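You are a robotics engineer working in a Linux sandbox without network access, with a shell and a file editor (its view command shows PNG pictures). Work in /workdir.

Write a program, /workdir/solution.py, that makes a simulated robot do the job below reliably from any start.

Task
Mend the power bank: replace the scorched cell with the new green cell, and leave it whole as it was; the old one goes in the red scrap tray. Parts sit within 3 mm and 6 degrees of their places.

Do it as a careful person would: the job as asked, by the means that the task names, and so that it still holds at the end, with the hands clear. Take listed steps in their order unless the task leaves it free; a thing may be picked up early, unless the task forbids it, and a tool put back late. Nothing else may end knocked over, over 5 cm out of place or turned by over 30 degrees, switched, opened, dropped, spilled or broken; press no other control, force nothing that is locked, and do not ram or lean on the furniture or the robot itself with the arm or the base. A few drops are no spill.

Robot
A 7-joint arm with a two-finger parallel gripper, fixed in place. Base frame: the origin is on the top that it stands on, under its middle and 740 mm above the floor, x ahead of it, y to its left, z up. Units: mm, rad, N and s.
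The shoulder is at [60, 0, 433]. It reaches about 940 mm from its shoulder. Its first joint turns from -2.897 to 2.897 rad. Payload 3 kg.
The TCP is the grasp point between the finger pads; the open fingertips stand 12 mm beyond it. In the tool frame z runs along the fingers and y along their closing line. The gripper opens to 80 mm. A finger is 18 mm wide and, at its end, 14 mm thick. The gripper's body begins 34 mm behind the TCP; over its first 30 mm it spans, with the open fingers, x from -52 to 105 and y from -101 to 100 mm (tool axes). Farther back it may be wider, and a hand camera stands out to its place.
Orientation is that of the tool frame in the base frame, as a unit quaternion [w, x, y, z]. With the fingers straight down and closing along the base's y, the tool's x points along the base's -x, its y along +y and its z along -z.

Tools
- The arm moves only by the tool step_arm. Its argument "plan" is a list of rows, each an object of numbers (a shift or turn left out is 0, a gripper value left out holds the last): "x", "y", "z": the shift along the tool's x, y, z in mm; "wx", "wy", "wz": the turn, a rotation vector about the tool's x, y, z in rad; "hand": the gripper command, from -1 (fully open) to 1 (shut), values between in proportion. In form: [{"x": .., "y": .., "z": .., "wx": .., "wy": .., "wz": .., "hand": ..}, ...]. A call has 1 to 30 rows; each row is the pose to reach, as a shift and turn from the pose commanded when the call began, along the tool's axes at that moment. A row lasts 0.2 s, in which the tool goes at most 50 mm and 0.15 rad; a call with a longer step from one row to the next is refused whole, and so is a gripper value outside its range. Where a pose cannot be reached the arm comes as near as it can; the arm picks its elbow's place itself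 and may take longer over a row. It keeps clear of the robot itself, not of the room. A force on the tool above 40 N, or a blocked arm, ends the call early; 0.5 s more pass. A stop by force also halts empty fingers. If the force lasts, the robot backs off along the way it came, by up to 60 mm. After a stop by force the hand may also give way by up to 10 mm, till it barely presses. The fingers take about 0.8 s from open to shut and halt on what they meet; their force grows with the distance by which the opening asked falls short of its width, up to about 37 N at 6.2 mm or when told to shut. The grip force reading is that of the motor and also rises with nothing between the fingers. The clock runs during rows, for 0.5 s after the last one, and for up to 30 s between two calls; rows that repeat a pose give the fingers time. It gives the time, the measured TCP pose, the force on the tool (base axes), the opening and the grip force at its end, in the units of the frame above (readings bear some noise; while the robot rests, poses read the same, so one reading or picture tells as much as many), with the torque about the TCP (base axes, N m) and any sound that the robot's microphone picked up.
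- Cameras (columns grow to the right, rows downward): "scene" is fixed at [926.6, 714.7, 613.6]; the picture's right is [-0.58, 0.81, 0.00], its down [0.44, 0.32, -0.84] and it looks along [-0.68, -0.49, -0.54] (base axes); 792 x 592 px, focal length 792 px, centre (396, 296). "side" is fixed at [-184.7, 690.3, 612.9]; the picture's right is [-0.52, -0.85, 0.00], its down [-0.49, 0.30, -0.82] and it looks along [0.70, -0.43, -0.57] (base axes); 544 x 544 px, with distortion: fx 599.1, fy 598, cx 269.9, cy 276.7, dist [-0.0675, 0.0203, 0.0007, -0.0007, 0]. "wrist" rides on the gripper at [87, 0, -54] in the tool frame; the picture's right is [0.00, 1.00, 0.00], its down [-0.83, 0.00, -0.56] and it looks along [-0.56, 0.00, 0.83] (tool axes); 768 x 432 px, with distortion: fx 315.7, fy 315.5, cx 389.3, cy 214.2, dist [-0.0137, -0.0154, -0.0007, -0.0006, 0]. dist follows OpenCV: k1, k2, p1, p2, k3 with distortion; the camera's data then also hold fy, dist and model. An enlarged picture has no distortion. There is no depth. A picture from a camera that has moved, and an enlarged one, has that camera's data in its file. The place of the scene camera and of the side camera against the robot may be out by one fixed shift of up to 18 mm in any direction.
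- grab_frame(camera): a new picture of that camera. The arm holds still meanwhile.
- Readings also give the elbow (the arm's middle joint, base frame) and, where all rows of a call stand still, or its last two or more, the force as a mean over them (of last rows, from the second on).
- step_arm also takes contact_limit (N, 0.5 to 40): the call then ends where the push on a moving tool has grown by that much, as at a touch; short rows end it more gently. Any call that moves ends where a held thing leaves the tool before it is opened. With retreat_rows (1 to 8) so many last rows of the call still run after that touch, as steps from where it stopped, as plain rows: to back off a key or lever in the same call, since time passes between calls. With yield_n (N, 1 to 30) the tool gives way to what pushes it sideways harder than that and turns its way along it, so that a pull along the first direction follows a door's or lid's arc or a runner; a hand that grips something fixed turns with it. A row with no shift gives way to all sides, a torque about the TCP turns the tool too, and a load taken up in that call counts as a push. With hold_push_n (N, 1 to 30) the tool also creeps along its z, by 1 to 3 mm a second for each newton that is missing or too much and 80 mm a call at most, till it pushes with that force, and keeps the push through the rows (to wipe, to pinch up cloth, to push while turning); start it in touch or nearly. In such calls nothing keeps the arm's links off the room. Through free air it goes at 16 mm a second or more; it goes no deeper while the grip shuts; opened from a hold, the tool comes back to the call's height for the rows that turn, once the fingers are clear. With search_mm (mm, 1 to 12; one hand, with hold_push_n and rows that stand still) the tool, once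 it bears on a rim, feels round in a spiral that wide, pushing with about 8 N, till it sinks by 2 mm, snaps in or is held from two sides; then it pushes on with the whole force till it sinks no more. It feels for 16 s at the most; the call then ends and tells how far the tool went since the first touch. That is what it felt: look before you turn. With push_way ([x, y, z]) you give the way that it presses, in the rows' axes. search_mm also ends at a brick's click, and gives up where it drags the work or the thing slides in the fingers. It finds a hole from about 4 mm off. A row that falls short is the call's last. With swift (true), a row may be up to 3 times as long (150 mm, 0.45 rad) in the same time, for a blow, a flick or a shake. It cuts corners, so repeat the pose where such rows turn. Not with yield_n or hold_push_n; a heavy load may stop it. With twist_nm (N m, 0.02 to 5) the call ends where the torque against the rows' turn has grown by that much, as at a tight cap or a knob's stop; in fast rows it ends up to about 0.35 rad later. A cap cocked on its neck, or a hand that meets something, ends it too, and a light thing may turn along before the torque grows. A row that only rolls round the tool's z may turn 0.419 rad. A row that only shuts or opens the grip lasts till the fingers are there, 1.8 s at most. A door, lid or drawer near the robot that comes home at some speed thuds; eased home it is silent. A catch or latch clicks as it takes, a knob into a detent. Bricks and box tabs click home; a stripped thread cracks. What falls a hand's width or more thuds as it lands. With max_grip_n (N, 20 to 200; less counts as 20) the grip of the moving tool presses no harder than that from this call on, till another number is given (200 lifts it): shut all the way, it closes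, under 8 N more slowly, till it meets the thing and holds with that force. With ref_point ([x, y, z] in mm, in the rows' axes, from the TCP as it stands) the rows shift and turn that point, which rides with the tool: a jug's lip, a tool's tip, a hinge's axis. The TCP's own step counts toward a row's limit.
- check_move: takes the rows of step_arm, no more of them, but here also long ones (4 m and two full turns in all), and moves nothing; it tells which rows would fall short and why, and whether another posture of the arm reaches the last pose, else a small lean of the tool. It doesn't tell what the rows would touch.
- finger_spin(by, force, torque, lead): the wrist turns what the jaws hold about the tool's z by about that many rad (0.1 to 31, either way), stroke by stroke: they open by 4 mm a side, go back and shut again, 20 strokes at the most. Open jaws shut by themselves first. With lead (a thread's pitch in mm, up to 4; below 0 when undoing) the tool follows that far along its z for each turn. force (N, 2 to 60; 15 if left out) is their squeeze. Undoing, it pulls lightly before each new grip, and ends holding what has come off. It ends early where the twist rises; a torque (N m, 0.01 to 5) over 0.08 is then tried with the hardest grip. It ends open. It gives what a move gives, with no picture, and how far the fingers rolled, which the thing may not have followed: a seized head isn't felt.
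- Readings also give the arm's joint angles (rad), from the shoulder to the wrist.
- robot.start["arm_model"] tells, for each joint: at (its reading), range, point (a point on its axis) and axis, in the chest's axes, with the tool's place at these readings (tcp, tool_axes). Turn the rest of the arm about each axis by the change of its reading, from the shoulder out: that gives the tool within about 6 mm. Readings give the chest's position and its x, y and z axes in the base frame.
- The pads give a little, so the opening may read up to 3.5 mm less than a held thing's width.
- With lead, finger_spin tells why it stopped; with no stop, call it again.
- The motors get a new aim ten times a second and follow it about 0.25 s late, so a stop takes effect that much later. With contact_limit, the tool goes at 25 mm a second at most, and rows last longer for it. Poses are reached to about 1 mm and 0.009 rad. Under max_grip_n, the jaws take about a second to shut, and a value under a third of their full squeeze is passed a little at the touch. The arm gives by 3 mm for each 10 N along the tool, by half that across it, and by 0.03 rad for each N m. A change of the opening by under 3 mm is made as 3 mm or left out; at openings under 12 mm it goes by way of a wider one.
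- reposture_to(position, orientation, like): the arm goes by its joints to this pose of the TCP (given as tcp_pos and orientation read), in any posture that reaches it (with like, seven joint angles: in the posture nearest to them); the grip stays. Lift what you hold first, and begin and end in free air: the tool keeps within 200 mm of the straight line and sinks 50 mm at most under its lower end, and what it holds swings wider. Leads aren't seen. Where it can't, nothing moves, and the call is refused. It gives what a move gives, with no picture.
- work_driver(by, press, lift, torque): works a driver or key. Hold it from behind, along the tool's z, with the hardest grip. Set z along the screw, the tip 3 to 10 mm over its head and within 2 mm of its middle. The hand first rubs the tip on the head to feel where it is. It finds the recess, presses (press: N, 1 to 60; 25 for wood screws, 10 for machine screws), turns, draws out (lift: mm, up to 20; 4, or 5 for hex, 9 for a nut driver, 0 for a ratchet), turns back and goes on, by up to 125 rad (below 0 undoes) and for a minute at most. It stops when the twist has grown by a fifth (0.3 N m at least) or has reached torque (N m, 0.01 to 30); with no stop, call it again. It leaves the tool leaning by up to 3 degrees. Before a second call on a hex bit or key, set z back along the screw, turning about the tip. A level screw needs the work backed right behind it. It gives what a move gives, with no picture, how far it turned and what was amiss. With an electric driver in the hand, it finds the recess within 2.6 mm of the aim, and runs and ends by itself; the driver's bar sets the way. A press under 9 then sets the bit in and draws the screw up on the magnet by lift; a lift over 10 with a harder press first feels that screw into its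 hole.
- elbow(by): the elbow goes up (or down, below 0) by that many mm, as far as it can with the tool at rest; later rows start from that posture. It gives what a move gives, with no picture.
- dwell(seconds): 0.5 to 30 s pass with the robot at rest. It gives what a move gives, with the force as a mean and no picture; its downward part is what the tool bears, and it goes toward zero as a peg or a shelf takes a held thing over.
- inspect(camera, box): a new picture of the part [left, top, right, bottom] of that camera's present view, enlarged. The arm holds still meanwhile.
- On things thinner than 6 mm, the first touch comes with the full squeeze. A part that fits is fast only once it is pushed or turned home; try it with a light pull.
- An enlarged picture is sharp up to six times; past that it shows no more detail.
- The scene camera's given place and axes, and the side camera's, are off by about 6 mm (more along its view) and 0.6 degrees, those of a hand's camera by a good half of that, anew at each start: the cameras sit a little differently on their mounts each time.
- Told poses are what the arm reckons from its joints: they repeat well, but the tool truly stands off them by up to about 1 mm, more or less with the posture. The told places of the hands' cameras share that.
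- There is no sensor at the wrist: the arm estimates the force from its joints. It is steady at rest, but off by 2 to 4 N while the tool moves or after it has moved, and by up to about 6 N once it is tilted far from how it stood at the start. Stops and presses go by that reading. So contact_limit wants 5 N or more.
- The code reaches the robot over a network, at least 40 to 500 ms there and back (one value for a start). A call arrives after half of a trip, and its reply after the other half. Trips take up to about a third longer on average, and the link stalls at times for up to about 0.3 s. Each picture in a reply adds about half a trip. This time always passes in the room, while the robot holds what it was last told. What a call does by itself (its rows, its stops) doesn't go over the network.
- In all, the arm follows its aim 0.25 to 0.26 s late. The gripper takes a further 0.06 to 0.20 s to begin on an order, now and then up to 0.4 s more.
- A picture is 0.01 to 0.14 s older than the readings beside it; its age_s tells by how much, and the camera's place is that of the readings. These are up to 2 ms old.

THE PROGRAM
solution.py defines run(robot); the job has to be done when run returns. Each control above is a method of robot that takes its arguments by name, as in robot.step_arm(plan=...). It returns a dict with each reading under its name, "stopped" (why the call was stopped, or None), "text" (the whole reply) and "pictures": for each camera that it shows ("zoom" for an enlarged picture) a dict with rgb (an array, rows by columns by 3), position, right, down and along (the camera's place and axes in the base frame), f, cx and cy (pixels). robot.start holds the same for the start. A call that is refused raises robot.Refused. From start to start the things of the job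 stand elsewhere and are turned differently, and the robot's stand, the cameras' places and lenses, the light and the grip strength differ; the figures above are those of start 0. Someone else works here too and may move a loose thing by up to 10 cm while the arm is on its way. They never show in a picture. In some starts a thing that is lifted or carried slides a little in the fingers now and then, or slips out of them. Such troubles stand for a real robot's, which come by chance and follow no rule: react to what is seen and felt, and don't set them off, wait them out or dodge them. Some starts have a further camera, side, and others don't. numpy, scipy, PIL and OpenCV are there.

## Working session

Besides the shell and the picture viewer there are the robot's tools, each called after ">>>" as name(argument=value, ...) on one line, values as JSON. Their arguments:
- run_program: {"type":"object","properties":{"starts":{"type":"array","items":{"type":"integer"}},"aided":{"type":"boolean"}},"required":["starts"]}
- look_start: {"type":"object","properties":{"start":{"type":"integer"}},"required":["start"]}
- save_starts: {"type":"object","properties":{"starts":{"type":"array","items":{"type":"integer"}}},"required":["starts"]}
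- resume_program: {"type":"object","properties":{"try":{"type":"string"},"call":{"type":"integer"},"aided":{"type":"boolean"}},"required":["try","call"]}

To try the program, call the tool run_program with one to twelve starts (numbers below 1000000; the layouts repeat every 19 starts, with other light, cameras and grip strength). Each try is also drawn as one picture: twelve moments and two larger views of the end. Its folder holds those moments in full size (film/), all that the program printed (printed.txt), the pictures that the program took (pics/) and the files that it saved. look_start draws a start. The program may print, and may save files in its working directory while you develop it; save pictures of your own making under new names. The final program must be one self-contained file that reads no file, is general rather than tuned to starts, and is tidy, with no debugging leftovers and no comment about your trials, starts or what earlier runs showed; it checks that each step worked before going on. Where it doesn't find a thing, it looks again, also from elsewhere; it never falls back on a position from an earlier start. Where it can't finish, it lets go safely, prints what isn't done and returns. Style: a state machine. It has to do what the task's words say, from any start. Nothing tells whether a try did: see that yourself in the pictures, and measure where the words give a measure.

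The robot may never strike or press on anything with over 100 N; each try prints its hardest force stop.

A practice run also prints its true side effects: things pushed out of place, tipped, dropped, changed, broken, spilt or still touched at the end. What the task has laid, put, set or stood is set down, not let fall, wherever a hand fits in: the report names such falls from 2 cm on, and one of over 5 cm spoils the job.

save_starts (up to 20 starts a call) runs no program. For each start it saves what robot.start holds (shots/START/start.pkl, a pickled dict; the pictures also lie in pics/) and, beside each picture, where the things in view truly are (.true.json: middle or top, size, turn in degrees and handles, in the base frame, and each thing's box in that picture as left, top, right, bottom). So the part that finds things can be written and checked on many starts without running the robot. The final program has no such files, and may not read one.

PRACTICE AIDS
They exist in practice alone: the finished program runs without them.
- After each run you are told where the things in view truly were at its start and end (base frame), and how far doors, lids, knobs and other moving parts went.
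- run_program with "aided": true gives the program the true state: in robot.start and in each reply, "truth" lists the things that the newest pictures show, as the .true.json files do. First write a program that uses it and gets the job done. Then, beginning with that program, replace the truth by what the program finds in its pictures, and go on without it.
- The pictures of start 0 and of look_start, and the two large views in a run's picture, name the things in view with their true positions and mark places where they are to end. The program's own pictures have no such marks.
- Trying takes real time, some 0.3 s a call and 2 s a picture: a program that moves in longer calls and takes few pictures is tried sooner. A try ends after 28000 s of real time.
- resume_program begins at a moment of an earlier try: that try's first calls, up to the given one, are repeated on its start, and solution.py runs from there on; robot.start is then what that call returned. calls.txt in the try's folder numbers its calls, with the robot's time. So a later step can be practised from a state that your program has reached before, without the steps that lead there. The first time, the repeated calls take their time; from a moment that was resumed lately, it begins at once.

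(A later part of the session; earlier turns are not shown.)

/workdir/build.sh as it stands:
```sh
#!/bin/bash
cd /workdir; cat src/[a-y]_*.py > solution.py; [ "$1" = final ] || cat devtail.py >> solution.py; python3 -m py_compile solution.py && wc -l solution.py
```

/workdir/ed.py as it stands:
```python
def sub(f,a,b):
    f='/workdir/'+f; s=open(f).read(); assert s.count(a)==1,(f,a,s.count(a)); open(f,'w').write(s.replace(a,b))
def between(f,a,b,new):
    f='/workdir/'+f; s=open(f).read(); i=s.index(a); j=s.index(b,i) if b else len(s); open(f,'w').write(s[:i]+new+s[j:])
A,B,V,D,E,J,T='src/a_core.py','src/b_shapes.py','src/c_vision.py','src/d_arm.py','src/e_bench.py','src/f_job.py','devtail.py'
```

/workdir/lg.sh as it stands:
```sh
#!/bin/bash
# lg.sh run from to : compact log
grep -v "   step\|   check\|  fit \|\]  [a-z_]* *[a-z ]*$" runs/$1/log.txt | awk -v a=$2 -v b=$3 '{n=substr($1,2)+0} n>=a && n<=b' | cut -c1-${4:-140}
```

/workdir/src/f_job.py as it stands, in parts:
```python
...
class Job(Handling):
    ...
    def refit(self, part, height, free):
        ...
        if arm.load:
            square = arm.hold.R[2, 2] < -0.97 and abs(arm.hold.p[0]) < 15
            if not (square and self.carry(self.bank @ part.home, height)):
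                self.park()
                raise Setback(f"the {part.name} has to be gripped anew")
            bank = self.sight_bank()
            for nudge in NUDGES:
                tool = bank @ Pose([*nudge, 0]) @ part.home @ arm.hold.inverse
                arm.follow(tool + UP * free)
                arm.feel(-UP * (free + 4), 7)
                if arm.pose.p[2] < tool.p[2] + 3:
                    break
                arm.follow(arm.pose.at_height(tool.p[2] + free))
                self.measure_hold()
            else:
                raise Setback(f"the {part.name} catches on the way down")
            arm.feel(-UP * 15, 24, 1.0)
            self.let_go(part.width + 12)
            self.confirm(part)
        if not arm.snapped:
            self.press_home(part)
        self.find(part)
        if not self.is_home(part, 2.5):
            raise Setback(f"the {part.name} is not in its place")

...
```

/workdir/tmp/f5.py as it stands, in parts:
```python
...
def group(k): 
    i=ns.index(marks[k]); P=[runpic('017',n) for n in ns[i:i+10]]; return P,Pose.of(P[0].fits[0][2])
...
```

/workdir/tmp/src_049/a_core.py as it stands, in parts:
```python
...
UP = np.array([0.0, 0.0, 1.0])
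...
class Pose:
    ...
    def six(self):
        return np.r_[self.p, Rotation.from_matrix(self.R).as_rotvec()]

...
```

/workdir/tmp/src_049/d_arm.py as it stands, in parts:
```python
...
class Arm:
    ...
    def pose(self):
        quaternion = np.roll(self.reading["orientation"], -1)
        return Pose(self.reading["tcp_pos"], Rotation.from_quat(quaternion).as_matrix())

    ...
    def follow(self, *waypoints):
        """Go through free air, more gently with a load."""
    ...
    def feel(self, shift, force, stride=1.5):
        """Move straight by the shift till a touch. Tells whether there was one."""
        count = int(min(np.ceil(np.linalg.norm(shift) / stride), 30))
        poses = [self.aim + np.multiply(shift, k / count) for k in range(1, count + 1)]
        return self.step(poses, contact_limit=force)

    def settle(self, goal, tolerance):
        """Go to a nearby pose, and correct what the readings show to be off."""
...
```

View /workdir/runs/055_start4010/film.png

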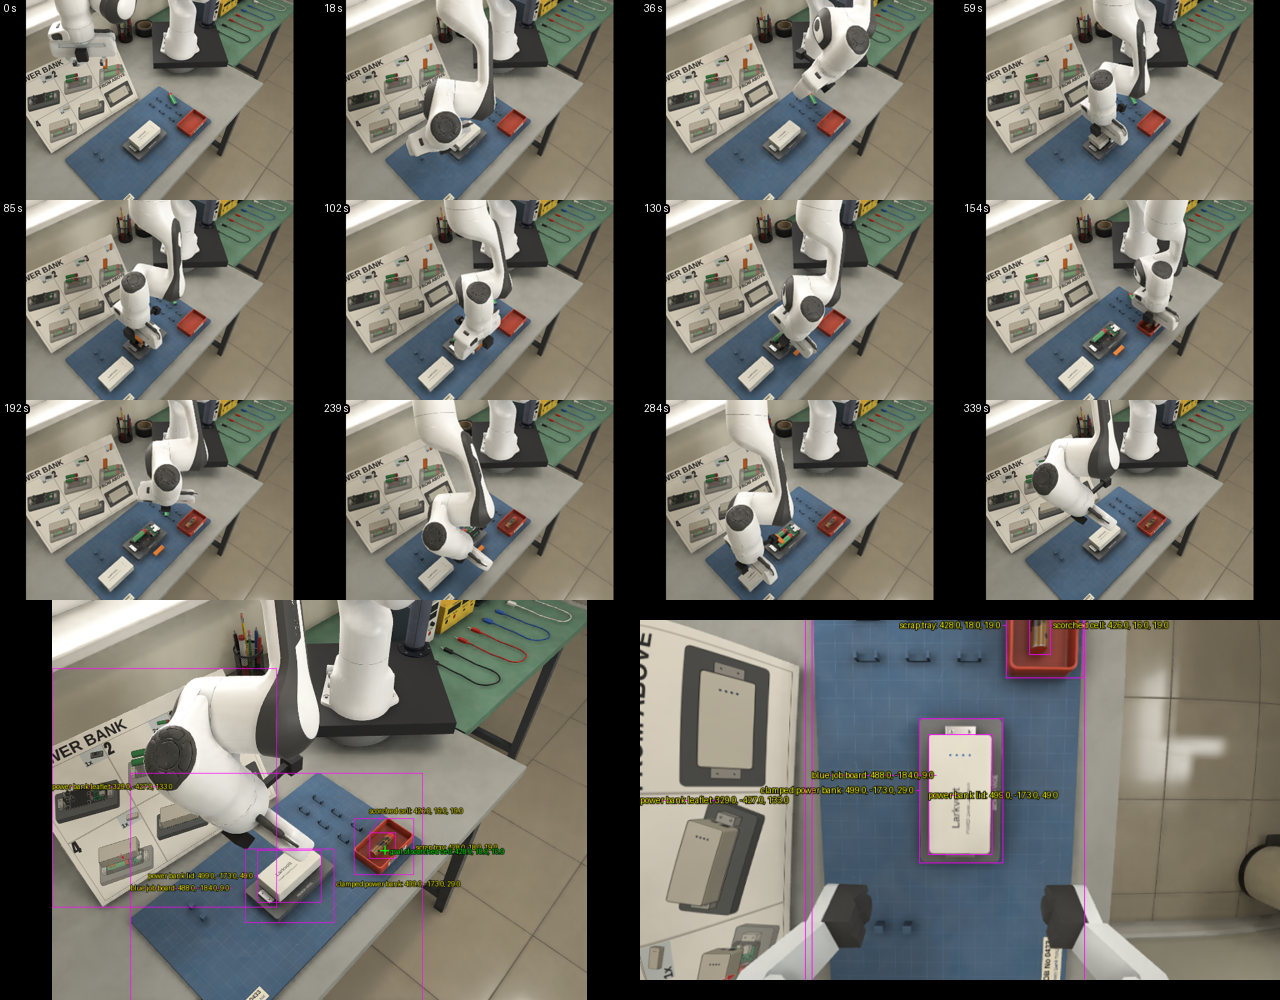

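>>> run_program(starts=[4012,4013,4014,4015,4016,4017,4018,4019,4020,4021,4022,4023])

```text
start 4012: the program ran to its end; ended at 265 s after 236 calls; force stops 0; side effects: none; picture: runs/056_start4012/film.png
truly, at the start (base frame, mm): green cell middle [580.0, 143.0, 15.0], turned 89.0 degrees; power bank lid middle [475.0, 180.0, 49.0], turned -180.0 degrees; red scrap tray top [290.0, 265.0, 10.0], turned -180.0 degrees; scrap tray middle [290.0, 265.0, 19.0], turned -180.0 degrees
truly, at the end (base frame, mm): green cell middle [491.0, 195.0, 45.0], turned 180.0 degrees; power bank lid middle [475.0, 180.0, 49.0], turned -180.0 degrees; scorched cell middle [290.0, 265.0, 19.0], turned -180.0 degrees; red scrap tray top [290.0, 265.0, 10.0], turned 180.0 degrees; clamped power bank middle [475.0, 180.0, 29.0], turned 180.0 degrees; blue job board middle [475.0, 165.0, 9.0], turned 180.0 degrees; scrap tray middle [290.0, 265.0, 19.0], turned 180.0 degrees; power bank leaflet middle [499.0, -126.0, 133.0], turned 174.0 degrees
While putting in the new cell: the new cell has to be gripped anew.
The power bank is mended and the scorched cell is in the scrap tray.

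start 4013: the program ran to its end; ended at 326 s after 240 calls; force stops 0; side effects: none; picture: runs/056_start4013/film.png
truly, at the start (base frame, mm): green cell middle [303.0, -61.0, 15.0], turned 24.0 degrees; power bank lid middle [499.0, -173.0, 49.0], turned 135.0 degrees; red scrap tray top [428.0, 18.0, 10.0], turned 135.0 degrees; clamped power bank middle [499.0, -173.0, 29.0], turned 135.0 degrees; blue job board middle [488.0, -184.0, 9.0], turned 135.0 degrees; power bank leaflet middle [279.0, -404.0, 133.0], turned 129.0 degrees; scrap tray middle [428.0, 18.0, 19.0], turned 135.0 degrees
truly, at the end (base frame, mm): green cell middle [521.0, -173.0, 45.0], turned 135.0 degrees; power bank lid middle [499.0, -173.0, 49.0], turned 135.0 degrees; scorched cell middle [427.0, 20.0, 19.0], turned 135.0 degrees; red scrap tray top [428.0, 18.0, 10.0], turned 135.0 degrees; clamped power bank middle [499.0, -173.0, 29.0], turned 135.0 degrees; blue job board middle [488.0, -184.0, 9.0], turned 135.0 degrees; scrap tray middle [428.0, 18.0, 19.0], turned 135.0 degrees; power bank leaflet middle [279.0, -404.0, 133.0], turned 129.0 degrees
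While putting in the new cell: the new cell has to be gripped anew.
The power bank is mended and the scorched cell is in the scrap tray.

start 4014: the program ran to its end; ended at 261 s after 211 calls; force stops 0; side effects: none; picture: runs/056_start4014/film.png
truly, at the start (base frame, mm): green cell middle [241.0, 280.0, 15.0], turned 134.0 degrees; power bank lid middle [475.0, 280.0, 49.0], turned -180.0 degrees; red scrap tray top [290.0, 365.0, 10.0], turned -180.0 degrees; scrap tray middle [290.0, 365.0, 19.0], turned -180.0 degrees
truly, at the end (base frame, mm): green cell middle [491.0, 295.0, 45.0], turned -180.0 degrees; power bank lid middle [475.0, 280.0, 49.0], turned 180.0 degrees; scorched cell middle [289.0, 362.0, 19.0], turned -180.0 degrees; red scrap tray top [290.0, 365.0, 10.0], turned 180.0 degrees; clamped power bank middle [475.0, 280.0, 29.0], turned -180.0 degrees; blue job board middle [475.0, 265.0, 9.0], turned 180.0 degrees; scrap tray middle [290.0, 365.0, 19.0], turned 180.0 degrees; power bank leaflet middle [585.0, -38.0, 133.0], turned 172.0 degrees
The power bank is mended and the scorched cell is in the scrap tray.

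start 4015: the program ran to its end; ended at 292 s after 267 calls; force stops 0; side effects: none; picture: runs/056_start4015/film.png
truly, at the start (base frame, mm): green cell middle [278.0, 209.0, 15.0], turned 162.0 degrees; power bank lid middle [475.0, 280.0, 49.0], turned -180.0 degrees; red scrap tray top [290.0, 365.0, 10.0], turned -180.0 degrees; scrap tray middle [290.0, 365.0, 19.0], turned -180.0 degrees
truly, at the end (base frame, mm): green cell middle [491.0, 295.0, 45.0], turned -180.0 degrees; power bank lid middle [475.0, 280.0, 49.0], turned 180.0 degrees; scorched cell middle [289.0, 365.0, 19.0], turned -180.0 degrees; red scrap tray top [290.0, 365.0, 10.0], turned 180.0 degrees; clamped power bank middle [475.0, 280.0, 29.0], turned -180.0 degrees; blue job board middle [475.0, 265.0, 9.0], turned 180.0 degrees; scrap tray middle [290.0, 365.0, 19.0], turned 180.0 degrees; power bank leaflet middle [515.0, -20.0, 133.0], turned -180.0 degrees
While taking off the lid: the lid has left the fingers.
While putting in the new cell: the new cell has to be gripped anew.
The power bank is mended and the scorched cell is in the scrap tray.

start 4016: the program ran to its end; ended at 222 s after 215 calls; force stops 0; side effects: none; picture: runs/056_start4016/film.png
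truly, at the start (base frame, mm): green cell middle [253.0, -23.0, 15.0], turned 83.0 degrees; power bank lid middle [463.0, -138.0, 49.0], turned 135.0 degrees; red scrap tray top [392.0, 53.0, 10.0], turned 135.0 degrees; power bank leaflet middle [199.0, -325.0, 133.0], turned 139.0 degrees; clamped power bank middle [463.0, -138.0, 29.0], turned 135.0 degrees; blue job board middle [453.0, -148.0, 9.0], turned 135.0 degrees
truly, at the end (base frame, mm): green cell middle [485.0, -138.0, 45.0], turned 135.0 degrees; power bank lid middle [463.0, -138.0, 49.0], turned 135.0 degrees; scorched cell middle [392.0, 54.0, 19.0], turned 135.0 degrees; red scrap tray top [392.0, 53.0, 10.0], turned 135.0 degrees; clamped power bank middle [463.0, -138.0, 29.0], turned 135.0 degrees; blue job board middle [453.0, -149.0, 9.0], turned 135.0 degrees; scrap tray middle [392.0, 53.0, 19.0], turned 135.0 degrees; power bank leaflet middle [199.0, -325.0, 133.0], turned 139.0 degrees
The power bank is mended and the scorched cell is in the scrap tray.

start 4017: the program ran to its end; ended at 279 s after 214 calls; force stops 0; side effects: none; picture: runs/056_start4017/film.png
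truly, at the start (base frame, mm): green cell middle [248.0, 211.0, 15.0], turned 42.0 degrees; power bank lid middle [475.0, 280.0, 49.0], turned -180.0 degrees; red scrap tray top [290.0, 365.0, 10.0], turned -180.0 degrees; scrap tray middle [290.0, 365.0, 19.0], turned -180.0 degrees
truly, at the end (base frame, mm): green cell middle [491.0, 295.0, 45.0], turned -180.0 degrees; power bank lid middle [475.0, 280.0, 49.0], turned -180.0 degrees; scorched cell middle [290.0, 363.0, 19.0], turned -180.0 degrees; red scrap tray top [290.0, 365.0, 10.0], turned -180.0 degrees; clamped power bank middle [475.0, 280.0, 29.0], turned -180.0 degrees; blue job board middle [475.0, 265.0, 9.0], turned 180.0 degrees; scrap tray middle [290.0, 365.0, 19.0], turned -180.0 degrees; power bank leaflet middle [456.0, -24.0, 133.0], turned -175.0 degrees
The power bank is mended and the scorched cell is in the scrap tray.

start 4018: the program ran to its end; ended at 337 s after 252 calls; force stops 0; side effects: none; picture: runs/056_start4018/film.png
truly, at the start (base frame, mm): green cell middle [373.0, 320.0, 15.0], turned -88.0 degrees; power bank lid middle [475.0, 280.0, 49.0], turned -180.0 degrees; red scrap tray top [240.0, 288.0, 10.0], turned -87.0 degrees; power bank leaflet middle [446.0, -37.0, 133.0], turned -172.0 degrees; clamped power bank middle [475.0, 280.0, 29.0], turned -180.0 degrees; blue job board middle [475.0, 265.0, 9.0], turned -180.0 degrees
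truly, at the end (base frame, mm): green cell middle [491.0, 296.0, 45.0], turned -180.0 degrees; power bank lid middle [475.0, 280.0, 49.0], turned -180.0 degrees; scorched cell middle [237.0, 287.0, 19.0], turned -86.0 degrees; red scrap tray top [240.0, 288.0, 10.0], turned -87.0 degrees; clamped power bank middle [475.0, 280.0, 29.0], turned 180.0 degrees; blue job board middle [475.0, 265.0, 9.0], turned -180.0 degrees; scrap tray middle [240.0, 288.0, 19.0], turned -87.0 degrees; power bank leaflet middle [446.0, -37.0, 133.0], turned -172.0 degrees
While putting in the new cell: the new cell has left the fingers.
The power bank is mended and the scorched cell is in the scrap tray.

start 4019: the program ran to its end; ended at 278 s after 250 calls; force stops 0; side effects: none; picture: runs/056_start4019/film.png
truly, at the start (base frame, mm): green cell middle [247.0, 254.0, 15.0], turned 16.0 degrees; power bank lid middle [475.0, 280.0, 49.0], turned -180.0 degrees; red scrap tray top [290.0, 365.0, 10.0], turned -180.0 degrees; clamped power bank middle [475.0, 280.0, 29.0], turned -180.0 degrees; blue job board middle [475.0, 265.0, 9.0], turned -180.0 degrees; power bank leaflet middle [539.0, -22.0, 133.0], turned -175.0 degrees; scrap tray middle [290.0, 365.0, 19.0], turned -180.0 degrees
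truly, at the end (base frame, mm): green cell middle [491.0, 295.0, 45.0], turned -180.0 degrees; power bank lid middle [475.0, 280.0, 49.0], turned 180.0 degrees; scorched cell middle [290.0, 362.0, 19.0], turned -180.0 degrees; red scrap tray top [290.0, 365.0, 10.0], turned -180.0 degrees; clamped power bank middle [475.0, 280.0, 29.0], turned -180.0 degrees; blue job board middle [475.0, 265.0, 9.0], turned 180.0 degrees; scrap tray middle [290.0, 365.0, 19.0], turned -180.0 degrees; power bank leaflet middle [539.0, -22.0, 133.0], turned -175.0 degrees
While taking off the lid: the lid has left the fingers.
The power bank is mended and the scorched cell is in the scrap tray.

start 4020: the program ran to its end; ended at 272 s after 222 calls; force stops 0; side effects: none; picture: runs/056_start4020/film.png
truly, at the start (base frame, mm): green cell middle [242.0, 267.0, 15.0], turned -51.0 degrees; power bank lid middle [475.0, 280.0, 49.0], turned -180.0 degrees; red scrap tray top [290.0, 365.0, 10.0], turned -180.0 degrees; scrap tray middle [290.0, 365.0, 19.0], turned -180.0 degrees
truly, at the end (base frame, mm): green cell middle [491.0, 296.0, 45.0], turned 180.0 degrees; power bank lid middle [475.0, 280.0, 49.0], turned 180.0 degrees; scorched cell middle [289.0, 367.0, 19.0], turned 180.0 degrees; red scrap tray top [290.0, 365.0, 10.0], turned -180.0 degrees; clamped power bank middle [475.0, 280.0, 29.0], turned 180.0 degrees; blue job board middle [475.0, 265.0, 9.0], turned 180.0 degrees; scrap tray middle [290.0, 365.0, 19.0], turned -180.0 degrees; power bank leaflet middle [441.0, -34.0, 133.0], turned 178.0 degrees
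The power bank is mended and the scorched cell is in the scrap tray.

start 4021: the program ran to its end; ended at 451 s after 404 calls; force stops 0; side effects: none; picture: runs/056_start4021/film.png
truly, at the start (base frame, mm): green cell middle [187.0, 266.0, 15.0], turned -28.0 degrees; power bank lid middle [425.0, 280.0, 49.0], turned -180.0 degrees; red scrap tray top [240.0, 365.0, 10.0], turned -180.0 degrees; power bank leaflet middle [505.0, -23.0, 133.0], turned 175.0 degrees; clamped power bank middle [425.0, 280.0, 29.0], turned -180.0 degrees; blue job board middle [425.0, 265.0, 9.0], turned -180.0 degrees; scrap tray middle [240.0, 365.0, 19.0], turned -180.0 degrees
truly, at the end (base frame, mm): green cell middle [442.0, 295.0, 45.0], turned -180.0 degrees; power bank lid middle [425.0, 280.0, 49.0], turned -180.0 degrees; scorched cell middle [240.0, 364.0, 19.0], turned -180.0 degrees; red scrap tray top [240.0, 365.0, 10.0], turned -180.0 degrees; clamped power bank middle [425.0, 280.0, 29.0], turned 180.0 degrees; blue job board middle [425.0, 265.0, 9.0], turned 180.0 degrees; scrap tray middle [240.0, 365.0, 19.0], turned -180.0 degrees; power bank leaflet middle [505.0, -23.0, 133.0], turned 175.0 degrees
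While putting in the new cell: a pose is out of reach.
While putting in the new cell: the new cell has to be gripped anew.
The power bank is mended and the scorched cell is in the scrap tray.

start 4022: the program ran to its end; ended at 267 s after 213 calls; force stops 0; side effects: none; picture: runs/056_start4022/film.png
truly, at the start (base frame, mm): green cell middle [259.0, 257.0, 15.0], turned -98.0 degrees; power bank lid middle [475.0, 280.0, 49.0], turned -180.0 degrees; red scrap tray top [290.0, 365.0, 10.0], turned -180.0 degrees; scrap tray middle [290.0, 365.0, 19.0], turned -180.0 degrees
truly, at the end (base frame, mm): green cell middle [491.0, 296.0, 45.0], turned -180.0 degrees; power bank lid middle [475.0, 280.0, 49.0], turned 180.0 degrees; scorched cell middle [288.0, 365.0, 19.0], turned -180.0 degrees; red scrap tray top [290.0, 365.0, 10.0], turned 180.0 degrees; clamped power bank middle [475.0, 280.0, 29.0], turned -180.0 degrees; blue job board middle [475.0, 265.0, 9.0], turned -180.0 degrees; scrap tray middle [290.0, 365.0, 19.0], turned 180.0 degrees; power bank leaflet middle [488.0, -27.0, 133.0], turned 174.0 degrees
The power bank is mended and the scorched cell is in the scrap tray.

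start 4023: the program ran to its end; ended at 350 s after 216 calls; force stops 0; side effects: none; picture: runs/056_start4023/film.png
truly, at the start (base frame, mm): green cell middle [244.0, 615.0, 15.0], turned 120.0 degrees; power bank lid middle [230.0, 375.0, 49.0], turned 90.0 degrees; red scrap tray top [315.0, 560.0, 10.0], turned 90.0 degrees; power bank leaflet middle [-64.0, 483.0, 133.0], turned 93.0 degrees; clamped power bank middle [230.0, 375.0, 29.0], turned 90.0 degrees; blue job board middle [215.0, 375.0, 9.0], turned 90.0 degrees; scrap tray middle [315.0, 560.0, 19.0], turned 90.0 degrees
truly, at the end (base frame, mm): green cell middle [245.0, 359.0, 45.0], turned 90.0 degrees; power bank lid middle [230.0, 375.0, 49.0], turned 90.0 degrees; scorched cell middle [315.0, 559.0, 19.0], turned 90.0 degrees; red scrap tray top [315.0, 560.0, 10.0], turned 90.0 degrees; clamped power bank middle [230.0, 375.0, 29.0], turned 90.0 degrees; blue job board middle [215.0, 375.0, 9.0], turned 90.0 degrees; scrap tray middle [315.0, 560.0, 19.0], turned 90.0 degrees; power bank leaflet middle [-64.0, 483.0, 133.0], turned 93.0 degrees
The power bank is mended and the scorched cell is in the scrap tray.
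```

```bash
cd /workdir; ./lg.sh 056_start4021 110 340 150 | grep -v "hold \[" | head -30; n=$(grep -n "SETBACK a pose" runs/056_start4021/log.txt | cut -d: -f1); sed -n "$((n-14)),$((n+14))p" runs/056_start4021/log.txt | cut -c1-330; grep -c "check" runs/056_start4021/log.txt
```

```text
[113] SCRAP_OLD_CELL
[116]   found scrap tray [-185.11, 84.4, 6.0, 0.0, 0.0, -0.01]
[116]   tray_is_filled -> True
[116] INSERT_NEW_CELL
[119]   found new cell [-238.02, -14.94, 15.22, 0.0, 0.0, 152.12]
[199] SETBACK a pose is out of reach
[200] INSERT_NEW_CELL
[203]   found new cell [-238.28, -14.39, 15.22, 0.0, 0.0, 152.14]
[285]   grip [-13.74   0.     7.51   0.     2.79   0.  ] [17.   26.    4.12]
[298]   carry -> True [192.0, 108.0, 15.22, 0.0, 0.0, 0.0]
[304] SETBACK the new cell has to be gripped anew
[305] INSERT_NEW_CELL
[308]   found new cell [192.69, 107.76, 15.22, 0.0, 0.0, -0.12]
[310]   grip [-4.    0.    7.    0.    3.14  0.  ] [17. 32.  0.]
[323]   carry -> True [16.0, 15.55, 44.4, -22.0, 0.0, 0.0]
[329] INSERT_NEW_CELL
[332]   found new cell [16.28, 14.66, 44.4, 0.0, 0.0, 0.32]
[335]   cells_match -> True
[335] FIT_STRAP
[338]   found strap [-0.27, 71.42, 21.7, 0.0, 0.0, 89.41]
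[340]   grip [0.   0.   3.6  0.   3.14 0.  ] [47. 60.  0.]
[185]    check would fall short: row 7 (row 7: the arm would meet the robot's body; short by 45.0 mm and 0.0 rad; no clear posture reaches the last pose from here; i
[186]    check would fall short: row 5, 6 (row 5: the arm would meet the robot's body; short by 7.0 mm and 0.332 rad; no clear posture reaches the last pose from her
[187]    check would fall short: row 5, 6 (row 5: the arm would meet the robot's body; short by 7.0 mm and 0.332 rad; no clear posture reaches the last pose from her
[188]    check would fall short: row 5, 6, 7 (row 5: the arm would meet the robot's body; short by 2.0 mm and 0.157 rad; no clear posture reaches the last pose from 
[189]    check would fall short: row 5, 6, 7 (row 5: the arm would meet the robot's body; short by 2.0 mm and 0.157 rad; no clear posture reaches the last pose from 
[190]    check would fall short: row 7 (row 7: the arm would meet the robot's body; short by 45.0 mm and 0.0 rad; no clear posture reaches the last pose from here)
[191]    check would fall short: row 7 (row 7: the arm would meet the robot's body; short by 45.0 mm and 0.0 rad; no clear posture reaches the last pose from here)
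[192]    check would fall short: row 5, 6 (row 5: the arm would meet the robot's body; short by 7.0 mm and 0.279 rad; no clear posture reaches the last pose from her
[193]    check would fall short: row 5, 6 (row 5: the arm would meet the robot's body; short by 7.0 mm and 0.279 rad; no clear posture reaches the last pose from her
[194]    check would fall short: row 5, 6, 7 (row 5: the arm would meet the robot's body; short by 2.0 mm and 0.175 rad; no clear posture reaches the last pose from 
[195]    check would fall short: row 5, 6, 7 (row 5: the arm would meet the robot's body; short by 2.0 mm and 0.175 rad; no clear posture reaches the last pose from 
[196]    check would fall short: row 5, 6 (row 5: the arm would meet the robot's body; short by 7.0 mm and 0.384 rad; no clear posture reaches the last pose from her
[197]    check would fall short: row 5, 6 (row 5: the arm would meet the robot's body; short by 7.0 mm and 0.384 rad; no clear posture reaches the last pose from her
[199]    step 21  t 220.3 [215.8, 254.5, 72.0] F [3.1, 1.1, 0.8] T [-0.05, 0.28, 0.02] w 26.0 ["out of reach, approached as far as the arm can: row 20 (row 20: the arm would meet the robot's body; short by 1.0 mm and 0.105 rad)"] Q [1.353, 0.689, -0.571, 2.777, -1.047, -0.565, -0.129] E [159.1, 239.0, 633.0] S 0.00
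[199] SETBACK a pose is out of reach
[199]  back_off
[200]    step 2  t 221.7 [216.5, 252.9, 83.2] F [2.8, 1.0, 0.4] T [0.04, 0.31, 0.04] w 26.0  Q [1.325, 0.628, -0.571, 2.796, -1.087, -0.522, -0.122] E [162.1, 224.1, 647.9] S 0.00
[200]  unwind
[200] INSERT_NEW_CELL
[200]  find new cell
[200]  study new cell
[202]    step 6  t 224.3 [170.8, 295.9, 89.0] F [2.8, 2.3, -0.1] T [-0.18, 0.16, -0.26] w 26.0  Q [1.136, 0.431, 0.127, 2.611, -0.726, 0.609, -0.047] E [137.0, 192.0, 685.9] S 0.00
[203]   fit green [203] [-238.28, -14.39, 14.48, -0.0, -0.21, 152.14] sup 0.99
[203]   found new cell [-238.28, -14.39, 15.22, 0.0, 0.0, 152.14]
[203]  take new cell
[203]  approach new cell
[204]    check would fall short: row 2, 3 (row 2: the arm would meet the robot's body; short by 4.0 mm and 0.07 rad; no clear posture reaches the last pose from here
[205]    check would fall short: row 2, 3 (row 2: the arm would meet the robot's body; short by 4.0 mm and 0.07 rad; no clear posture reaches the last pose from here
[206]    check would fall short: row 2, 3 (row 2: the arm would meet the robot's body; short by 4.0 mm and 0.07 rad; no clear posture reaches the last pose from here
158
```

```bash
cd /workdir; ./build.sh final; cp solution.py tmp/final_057.py; rm -rf tmp/src_057; cp -r src tmp/src_057; python3 -m pyflakes solution.py 2>&1 | head; grep -n "open(\|pickle\|truth\|start [0-9]\|trial\|debug\|TODO" solution.py; awk 'length > 100' solution.py; tail -5 solution.py; python3 - <<'E'
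import ast,re
s=open('/workdir/solution.py').read(); t=ast.parse(s)
names=[n.name for n in ast.walk(t) if isinstance(n,(ast.FunctionDef,ast.ClassDef))]+[x.id for n in t.body if isinstance(n,ast.Assign) for y in n.targets for x in ast.walk(y) if isinstance(x,ast.Name)]
print([n for n in names if len(re.findall(r'\b'+n+r'\b',s))<2 and not n.startswith('__')])
E
md5sum solution.py
```

```text
1728 solution.py
python3.13: No module named pyflakes
        return "done" if self.is_home(self.lid) else "fit_lid"


def run(robot):
    Job(robot).run()
[]
070e3075861badf42900a141072bc4b9  solution.py
```

>>> run_program(starts=[5000,5001,5002,5003,5004,5005,5006,5007,5008,5009,5010,5011])

```text
start 5000: the program ran to its end; ended at 334 s after 240 calls; force stops 0; side effects: none; picture: runs/057_start5000/film.png
truly, at the start (base frame, mm): green cell middle [580.0, 143.0, 15.0], turned 89.0 degrees; power bank lid middle [475.0, 180.0, 49.0], turned -180.0 degrees; red scrap tray top [290.0, 265.0, 10.0], turned -180.0 degrees; power bank leaflet middle [499.0, -126.0, 133.0], turned 174.0 degrees; blue job board middle [475.0, 165.0, 9.0], turned -180.0 degrees; clamped power bank middle [475.0, 180.0, 29.0], turned -180.0 degrees
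truly, at the end (base frame, mm): green cell middle [491.0, 195.0, 45.0], turned -180.0 degrees; power bank lid middle [475.0, 180.0, 49.0], turned 180.0 degrees; scorched cell middle [289.0, 262.0, 19.0], turned 180.0 degrees; red scrap tray top [290.0, 265.0, 10.0], turned 180.0 degrees; clamped power bank middle [475.0, 180.0, 29.0], turned 180.0 degrees; blue job board middle [475.0, 165.0, 9.0], turned 180.0 degrees; scrap tray middle [290.0, 265.0, 19.0], turned 180.0 degrees; power bank leaflet middle [499.0, -126.0, 133.0], turned 174.0 degrees
While putting in the new cell: the new cell has to be gripped anew.
The power bank is mended and the scorched cell is in the scrap tray.

start 5001: the program ran to its end; ended at 296 s after 245 calls; force stops 0; side effects: none; picture: runs/057_start5001/film.png
truly, at the start (base frame, mm): green cell middle [303.0, -61.0, 15.0], turned 24.0 degrees; power bank lid middle [499.0, -173.0, 49.0], turned 135.0 degrees; red scrap tray top [428.0, 18.0, 10.0], turned 135.0 degrees; scrap tray middle [428.0, 18.0, 19.0], turned 135.0 degrees; clamped power bank middle [499.0, -173.0, 29.0], turned 135.0 degrees; blue job board middle [488.0, -184.0, 9.0], turned 135.0 degrees
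truly, at the end (base frame, mm): green cell middle [521.0, -174.0, 45.0], turned 135.0 degrees; power bank lid middle [499.0, -173.0, 49.0], turned 135.0 degrees; scorched cell middle [425.0, 16.0, 19.0], turned 135.0 degrees; red scrap tray top [428.0, 18.0, 10.0], turned 135.0 degrees; clamped power bank middle [499.0, -173.0, 29.0], turned 135.0 degrees; blue job board middle [488.0, -184.0, 9.0], turned 135.0 degrees; scrap tray middle [428.0, 18.0, 19.0], turned 135.0 degrees; power bank leaflet middle [279.0, -404.0, 133.0], turned 129.0 degrees
While putting in the new cell: the new cell has to be gripped anew.
The power bank is mended and the scorched cell is in the scrap tray.

start 5002: the program ran to its end; ended at 269 s after 215 calls; force stops 0; side effects: none; picture: runs/057_start5002/film.png
truly, at the start (base frame, mm): green cell middle [241.0, 280.0, 15.0], turned 134.0 degrees; power bank lid middle [475.0, 280.0, 49.0], turned -180.0 degrees; red scrap tray top [290.0, 365.0, 10.0], turned -180.0 degrees; scrap tray middle [290.0, 365.0, 19.0], turned -180.0 degrees
truly, at the end (base frame, mm): green cell middle [491.0, 295.0, 45.0], turned -180.0 degrees; power bank lid middle [475.0, 280.0, 49.0], turned -180.0 degrees; scorched cell middle [288.0, 365.0, 19.0], turned -180.0 degrees; red scrap tray top [290.0, 365.0, 10.0], turned -180.0 degrees; clamped power bank middle [475.0, 280.0, 29.0], turned -180.0 degrees; blue job board middle [475.0, 265.0, 9.0], turned -180.0 degrees; scrap tray middle [290.0, 365.0, 19.0], turned -180.0 degrees; power bank leaflet middle [585.0, -38.0, 133.0], turned 172.0 degrees
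The power bank is mended and the scorched cell is in the scrap tray.

start 5003: the program ran to its end; ended at 416 s after 288 calls; force stops 0; side effects: none; picture: runs/057_start5003/film.png
truly, at the start (base frame, mm): green cell middle [278.0, 209.0, 15.0], turned 162.0 degrees; power bank lid middle [475.0, 280.0, 49.0], turned -180.0 degrees; red scrap tray top [290.0, 365.0, 10.0], turned -180.0 degrees; scrap tray middle [290.0, 365.0, 19.0], turned -180.0 degrees; clamped power bank middle [475.0, 280.0, 29.0], turned -180.0 degrees
truly, at the end (base frame, mm): green cell middle [491.0, 295.0, 45.0], turned -180.0 degrees; power bank lid middle [475.0, 280.0, 49.0], turned -180.0 degrees; scorched cell middle [291.0, 366.0, 19.0], turned 180.0 degrees; red scrap tray top [290.0, 365.0, 10.0], turned -180.0 degrees; clamped power bank middle [475.0, 280.0, 29.0], turned -180.0 degrees; blue job board middle [475.0, 265.0, 9.0], turned 180.0 degrees; scrap tray middle [290.0, 365.0, 19.0], turned -180.0 degrees; power bank leaflet middle [515.0, -20.0, 133.0], turned -180.0 degrees
While putting in the new cell: the new cell has to be gripped anew.
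While putting the lid back: the lid catches on the way down.
The power bank is mended and the scorched cell is in the scrap tray.

start 5004: the program ran to its end; ended at 274 s after 211 calls; force stops 0; side effects: none; picture: runs/057_start5004/film.png
truly, at the start (base frame, mm): green cell middle [253.0, -23.0, 15.0], turned 83.0 degrees; power bank lid middle [463.0, -138.0, 49.0], turned 135.0 degrees; red scrap tray top [392.0, 53.0, 10.0], turned 135.0 degrees; scrap tray middle [392.0, 53.0, 19.0], turned 135.0 degrees
truly, at the end (base frame, mm): green cell middle [486.0, -138.0, 45.0], turned 135.0 degrees; power bank lid middle [463.0, -138.0, 49.0], turned 135.0 degrees; scorched cell middle [390.0, 51.0, 19.0], turned 135.0 degrees; red scrap tray top [393.0, 53.0, 10.0], turned 135.0 degrees; clamped power bank middle [463.0, -138.0, 29.0], turned 135.0 degrees; blue job board middle [453.0, -148.0, 9.0], turned 135.0 degrees; scrap tray middle [393.0, 53.0, 19.0], turned 135.0 degrees; power bank leaflet middle [199.0, -325.0, 133.0], turned 139.0 degrees
The power bank is mended and the scorched cell is in the scrap tray.

start 5005: the program ran to its end; ended at 236 s after 216 calls; force stops 0; side effects: none; picture: runs/057_start5005/film.png
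truly, at the start (base frame, mm): green cell middle [248.0, 211.0, 15.0], turned 42.0 degrees; power bank lid middle [475.0, 280.0, 49.0], turned -180.0 degrees; red scrap tray top [290.0, 365.0, 10.0], turned -180.0 degrees; scrap tray middle [290.0, 365.0, 19.0], turned -180.0 degrees
truly, at the end (base frame, mm): green cell middle [491.0, 296.0, 45.0], turned -180.0 degrees; power bank lid middle [475.0, 280.0, 49.0], turned -180.0 degrees; scorched cell middle [288.0, 363.0, 19.0], turned -180.0 degrees; red scrap tray top [290.0, 365.0, 10.0], turned -180.0 degrees; clamped power bank middle [475.0, 280.0, 29.0], turned -180.0 degrees; blue job board middle [475.0, 265.0, 9.0], turned -180.0 degrees; scrap tray middle [290.0, 365.0, 19.0], turned -180.0 degrees; power bank leaflet middle [456.0, -24.0, 133.0], turned -175.0 degrees
The power bank is mended and the scorched cell is in the scrap tray.

start 5006: the program ran to its end; ended at 242 s after 237 calls; force stops 0; side effects: none; picture: runs/057_start5006/film.png
truly, at the start (base frame, mm): green cell middle [373.0, 320.0, 15.0], turned -88.0 degrees; power bank lid middle [475.0, 280.0, 49.0], turned -180.0 degrees; red scrap tray top [240.0, 288.0, 10.0], turned -87.0 degrees; clamped power bank middle [475.0, 280.0, 29.0], turned -180.0 degrees; blue job board middle [475.0, 265.0, 9.0], turned -180.0 degrees; power bank leaflet middle [446.0, -37.0, 133.0], turned -172.0 degrees; scrap tray middle [240.0, 288.0, 19.0], turned -87.0 degrees
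truly, at the end (base frame, mm): green cell middle [491.0, 295.0, 45.0], turned -180.0 degrees; power bank lid middle [475.0, 280.0, 49.0], turned -180.0 degrees; scorched cell middle [246.0, 288.0, 19.0], turned -87.0 degrees; red scrap tray top [240.0, 288.0, 10.0], turned -87.0 degrees; clamped power bank middle [475.0, 280.0, 29.0], turned -180.0 degrees; blue job board middle [475.0, 265.0, 9.0], turned -180.0 degrees; scrap tray middle [240.0, 288.0, 19.0], turned -87.0 degrees; power bank leaflet middle [446.0, -37.0, 133.0], turned -172.0 degrees
While putting in the new cell: the new cell has to be gripped anew.
The power bank is mended and the scorched cell is in the scrap tray.

start 5007: the program ran to its end; ended at 313 s after 239 calls; force stops 0; side effects: none; picture: runs/057_start5007/film.png
truly, at the start (base frame, mm): green cell middle [247.0, 254.0, 15.0], turned 16.0 degrees; power bank lid middle [475.0, 280.0, 49.0], turned -180.0 degrees; red scrap tray top [290.0, 365.0, 10.0], turned -180.0 degrees; power bank leaflet middle [539.0, -22.0, 133.0], turned -175.0 degrees; clamped power bank middle [475.0, 280.0, 29.0], turned -180.0 degrees; blue job board middle [475.0, 265.0, 9.0], turned -180.0 degrees
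truly, at the end (base frame, mm): green cell middle [491.0, 295.0, 45.0], turned -180.0 degrees; power bank lid middle [475.0, 280.0, 49.0], turned 180.0 degrees; scorched cell middle [288.0, 362.0, 19.0], turned -180.0 degrees; red scrap tray top [290.0, 365.0, 10.0], turned 180.0 degrees; clamped power bank middle [475.0, 280.0, 29.0], turned 180.0 degrees; blue job board middle [475.0, 265.0, 9.0], turned 180.0 degrees; scrap tray middle [290.0, 365.0, 19.0], turned 180.0 degrees; power bank leaflet middle [539.0, -22.0, 133.0], turned -175.0 degrees
While putting the scorched cell in the scrap tray: the scorched cell has left the fingers.
The power bank is mended and the scorched cell is in the scrap tray.

start 5008: the program ran to its end; ended at 241 s after 212 calls; force stops 0; side effects: none; picture: runs/057_start5008/film.png
truly, at the start (base frame, mm): green cell middle [242.0, 267.0, 15.0], turned -51.0 degrees; power bank lid middle [475.0, 280.0, 49.0], turned -180.0 degrees; red scrap tray top [290.0, 365.0, 10.0], turned -180.0 degrees; scrap tray middle [290.0, 365.0, 19.0], turned -180.0 degrees
truly, at the end (base frame, mm): green cell middle [491.0, 295.0, 45.0], turned 180.0 degrees; power bank lid middle [475.0, 280.0, 49.0], turned -180.0 degrees; scorched cell middle [290.0, 363.0, 19.0], turned 180.0 degrees; red scrap tray top [290.0, 365.0, 10.0], turned -180.0 degrees; clamped power bank middle [475.0, 280.0, 29.0], turned -180.0 degrees; blue job board middle [475.0, 265.0, 9.0], turned 180.0 degrees; scrap tray middle [290.0, 365.0, 19.0], turned -180.0 degrees; power bank leaflet middle [441.0, -34.0, 133.0], turned 178.0 degrees
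The power bank is mended and the scorched cell is in the scrap tray.

start 5009: the program ran to its end; ended at 294 s after 346 calls; force stops 0; side effects: none; picture: runs/057_start5009/film.png
truly, at the start (base frame, mm): green cell middle [187.0, 266.0, 15.0], turned -28.0 degrees; power bank lid middle [425.0, 280.0, 49.0], turned -180.0 degrees; red scrap tray top [240.0, 365.0, 10.0], turned -180.0 degrees; power bank leaflet middle [505.0, -23.0, 133.0], turned 175.0 degrees; clamped power bank middle [425.0, 280.0, 29.0], turned -180.0 degrees; blue job board middle [425.0, 265.0, 9.0], turned -180.0 degrees; scrap tray middle [240.0, 365.0, 19.0], turned -180.0 degrees
truly, at the end (base frame, mm): green cell middle [441.0, 295.0, 45.0], turned -180.0 degrees; power bank lid middle [425.0, 280.0, 49.0], turned -180.0 degrees; scorched cell middle [239.0, 365.0, 19.0], turned -180.0 degrees; red scrap tray top [240.0, 365.0, 10.0], turned -180.0 degrees; clamped power bank middle [425.0, 280.0, 29.0], turned -180.0 degrees; blue job board middle [425.0, 265.0, 9.0], turned 180.0 degrees; scrap tray middle [240.0, 365.0, 19.0], turned -180.0 degrees; power bank leaflet middle [505.0, -23.0, 133.0], turned 175.0 degrees
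While putting in the new cell: the new cell has to be gripped anew.
The power bank is mended and the scorched cell is in the scrap tray.

start 5010: the program ran to its end; ended at 306 s after 222 calls; force stops 0; side effects: none; picture: runs/057_start5010/film.png
truly, at the start (base frame, mm): green cell middle [259.0, 257.0, 15.0], turned -98.0 degrees; power bank lid middle [475.0, 280.0, 49.0], turned -180.0 degrees; red scrap tray top [290.0, 365.0, 10.0], turned -180.0 degrees; scrap tray middle [290.0, 365.0, 19.0], turned -180.0 degrees
truly, at the end (base frame, mm): green cell middle [492.0, 296.0, 45.0], turned -180.0 degrees; power bank lid middle [475.0, 280.0, 49.0], turned 180.0 degrees; scorched cell middle [290.0, 365.0, 19.0], turned -180.0 degrees; red scrap tray top [290.0, 365.0, 10.0], turned -180.0 degrees; clamped power bank middle [475.0, 280.0, 29.0], turned -180.0 degrees; blue job board middle [475.0, 265.0, 9.0], turned -180.0 degrees; scrap tray middle [290.0, 365.0, 19.0], turned -180.0 degrees; power bank leaflet middle [488.0, -27.0, 133.0], turned 174.0 degrees
The power bank is mended and the scorched cell is in the scrap tray.

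start 5011: the program ran to its end; ended at 239 s after 227 calls; force stops 0; side effects: none; picture: runs/057_start5011/film.png
truly, at the start (base frame, mm): green cell middle [244.0, 615.0, 15.0], turned 120.0 degrees; power bank lid middle [230.0, 375.0, 49.0], turned 90.0 degrees; red scrap tray top [315.0, 560.0, 10.0], turned 90.0 degrees
truly, at the end (base frame, mm): green cell middle [245.0, 359.0, 45.0], turned 90.0 degrees; power bank lid middle [230.0, 375.0, 49.0], turned 90.0 degrees; scorched cell middle [313.0, 560.0, 19.0], turned 90.0 degrees; red scrap tray top [315.0, 560.0, 10.0], turned 90.0 degrees; clamped power bank middle [230.0, 375.0, 29.0], turned 90.0 degrees; blue job board middle [215.0, 375.0, 9.0], turned 90.0 degrees; scrap tray middle [315.0, 560.0, 19.0], turned 90.0 degrees; power bank leaflet middle [-64.0, 483.0, 133.0], turned 93.0 degrees
While putting the strap back: the strap is not where it was expected.
The power bank is mended and the scorched cell is in the scrap tray.
```

```bash
cd /workdir; cat > tmp/nudge.py <<'E'
import re,glob,sys,numpy as np
for d in sorted(sum([glob.glob(f'runs/{p}*/log.txt') for p in sys.argv[1:]],[])):
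    L=open(d).read().split('\n')
    i=[k for k,l in enumerate(L) if l.endswith('FIT_LID')]
    if not i: continue
    L=L[i[0]:]; out=[]; on=False
    for l in L:
        if 'sight_bank' in l: on=True
        if on and "'contact_limit': 24" in l:
            z=eval(re.search(r't [\d.]+ (\[.*?\])',l).group(1)); out.append('|%.1f'%z[2]); zf=z; break
        if on and "'contact_limit': 7" in l:
            z=eval(re.search(r't [\d.]+ (\[.*?\])',l).group(1)); F=eval(re.search(r'F (\[.*?\])',l).group(1)); out.append((z,F))
    hits=[o for o in out if not isinstance(o,str)]
    if len(hits)>1: print(d[5:19],len(hits),' '.join('(%.1f,%.1f,%.1f)'%tuple(np.subtract(h[0],zf)) for h in hits))
    else: print(d[5:19],1,end='; ')
E
python3 tmp/nudge.py 055 056 050 049 052_start20
```

```text
049_start3000/ 3 (-0.6,0.5,11.2) (1.2,0.2,10.5) (-0.1,-0.3,1.6)
049_start3001/ 1; 049_start3002/ 4 (1.1,0.5,11.1) (2.2,1.1,11.0) (0.7,-0.2,11.3) (0.5,0.2,1.3)
049_start3003/ 4 (0.0,0.6,11.1) (0.6,0.7,11.1) (-1.5,-0.2,11.0) (-0.2,0.2,1.2)
049_start3004/ 3 (0.1,0.7,11.0) (1.2,1.1,11.2) (-0.1,-0.3,1.5)
049_start3006/ 4 (-0.9,-0.6,10.8) (1.3,0.1,11.0) (-1.3,0.7,10.4) (0.0,0.3,1.1)
049_start3007/ 2 (-0.1,0.8,10.9) (0.2,0.1,1.3)
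049_start3008/ 1; 049_start3009/ 4 (-0.3,-0.5,10.9) (0.3,0.2,11.1) (-1.8,0.2,10.8) (0.0,0.3,1.0)
049_start3010/ 3 (0.0,1.2,10.9) (0.3,1.0,11.0) (0.0,0.0,1.5)
049_start3011/ 1; 050_start3012/ 6 (-0.5,-0.1,11.2) (1.6,0.9,11.2) (0.0,-1.0,11.0) (-0.4,0.3,10.8) (1.9,-0.8,10.8) (-0.2,0.1,1.3)
050_start3013/ 3 (0.2,0.7,11.2) (1.1,0.9,11.2) (-0.1,-0.1,1.4)
050_start3014/ 1; 050_start3015/ 3 (0.5,0.6,10.9) (0.5,1.3,11.1) (0.3,-0.1,0.9)
050_start3016/ 1; 050_start3017/ 1; 050_start3018/ 1; 050_start3019/ 1; 050_start3020/ 1; 050_start3021/ 2 (0.3,-0.4,11.2) (0.2,-0.2,1.4)
050_start3022/ 1; 050_start3023/ 1; 052_start20/lo 12 (-0.4,-1.0,11.2) (0.9,0.0,11.1) (-0.8,-0.1,11.2) (-0.8,-1.0,11.1) (0.8,-2.3,11.1) (0.6,0.0,10.9) (0.6,-0.1,11.0) (-1.4,-1.4,11.3) (1.2,-2.0,11.2) (-1.2,0.5,10.8) (-0.6,0.0,10.8) (0.4,0.0,1.2)
055_start4000/ 3 (0.1,0.6,11.3) (0.2,1.1,11.1) (0.1,0.3,1.7)
055_start4001/ 3 (-0.1,-0.2,11.1) (-0.6,0.8,11.0) (-0.5,0.0,1.3)
055_start4002/ 4 (-0.5,0.0,10.5) (0.2,-0.4,11.0) (-1.6,-1.0,11.0) (0.1,0.4,1.3)
055_start4003/ 4 (0.3,-0.5,10.9) (1.0,1.0,11.0) (-0.2,-0.8,10.7) (-0.2,-0.1,1.3)
055_start4004/ 2 (0.6,0.8,10.8) (0.0,0.3,1.3)
055_start4005/ 1; 055_start4006/ 4 (0.7,0.4,11.2) (1.2,0.1,11.3) (-0.3,-0.9,11.0) (0.4,-0.3,1.3)
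055_start4007/ 1; 055_start4008/ 1; 055_start4009/ 1; 055_start4010/ 3 (1.4,-0.7,10.9) (2.0,-1.5,10.3) (0.0,-0.5,1.3)
055_start4011/ 3 (0.0,0.2,10.8) (0.8,0.8,10.9) (-0.2,0.0,1.1)
056_start4012/ 1; 056_start4013/ 1; 056_start4014/ 1; 056_start4015/ 1; 056_start4016/ 2 (-1.1,-0.3,11.0) (0.1,-0.1,1.1)
056_start4017/ 1; 056_start4018/ 4 (-0.4,-0.2,10.6) (0.1,-0.3,10.7) (-0.7,-0.9,10.8) (0.4,-0.1,1.2)
056_start4019/ 2 (0.3,1.0,11.0) (0.2,0.4,1.1)
056_start4020/ 2 (-0.3,0.4,10.4) (0.6,0.3,1.3)
056_start4021/ 2 (0.9,-0.3,11.1) (0.3,-0.1,1.4)
056_start4022/ 1; 056_start4023/ 1; 
```

```bash
cd /workdir; ls runs/057_start5003; grep -n "" runs/057_start5003/calls.txt | sed -n 205,290p | cut -c1-150 | grep -i "contact\|stop" | head -40
```

```text
calls.txt
film
film.png
pics
printed.txt
solution.py
```

```bash
cd /workdir; python3 - <<'E'
exec(open('ed.py').read())
sub(J,'''                arm.follow(tool + UP * free)
                arm.feel(-UP * (free + 4), 7)
''','''                arm.follow(tool + UP * free)
                if part is self.lid:
                    arm.feel(-UP * (free - 14), 7)
                    L("  MISS0", (tool.inverse @ arm.pose).six.round(3) * [1, 1, 1, 57, 57, 57])
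                    arm.settle(tool + UP * 14, (0.25, 0.25, 1))
                    L("  MISS1", (tool.inverse @ arm.pose).six.round(3) * [1, 1, 1, 57, 57, 57])
                    arm.feel(-UP * 5, 7)
                    L("  MISS2", (tool.inverse @ arm.pose).six.round(3) * [1, 1, 1, 57, 57, 57])
                    if arm.pose.p[2] < tool.p[2] + 9.8:
                        arm.feel(-UP * 13, 7)
                else:
                    arm.feel(-UP * (free + 4), 7)
                L("  MISS3", nudge, (tool.inverse @ arm.pose).six.round(3) * [1, 1, 1, 57, 57, 57])
''')
E
./build.sh
```

```text
1853 solution.py
```

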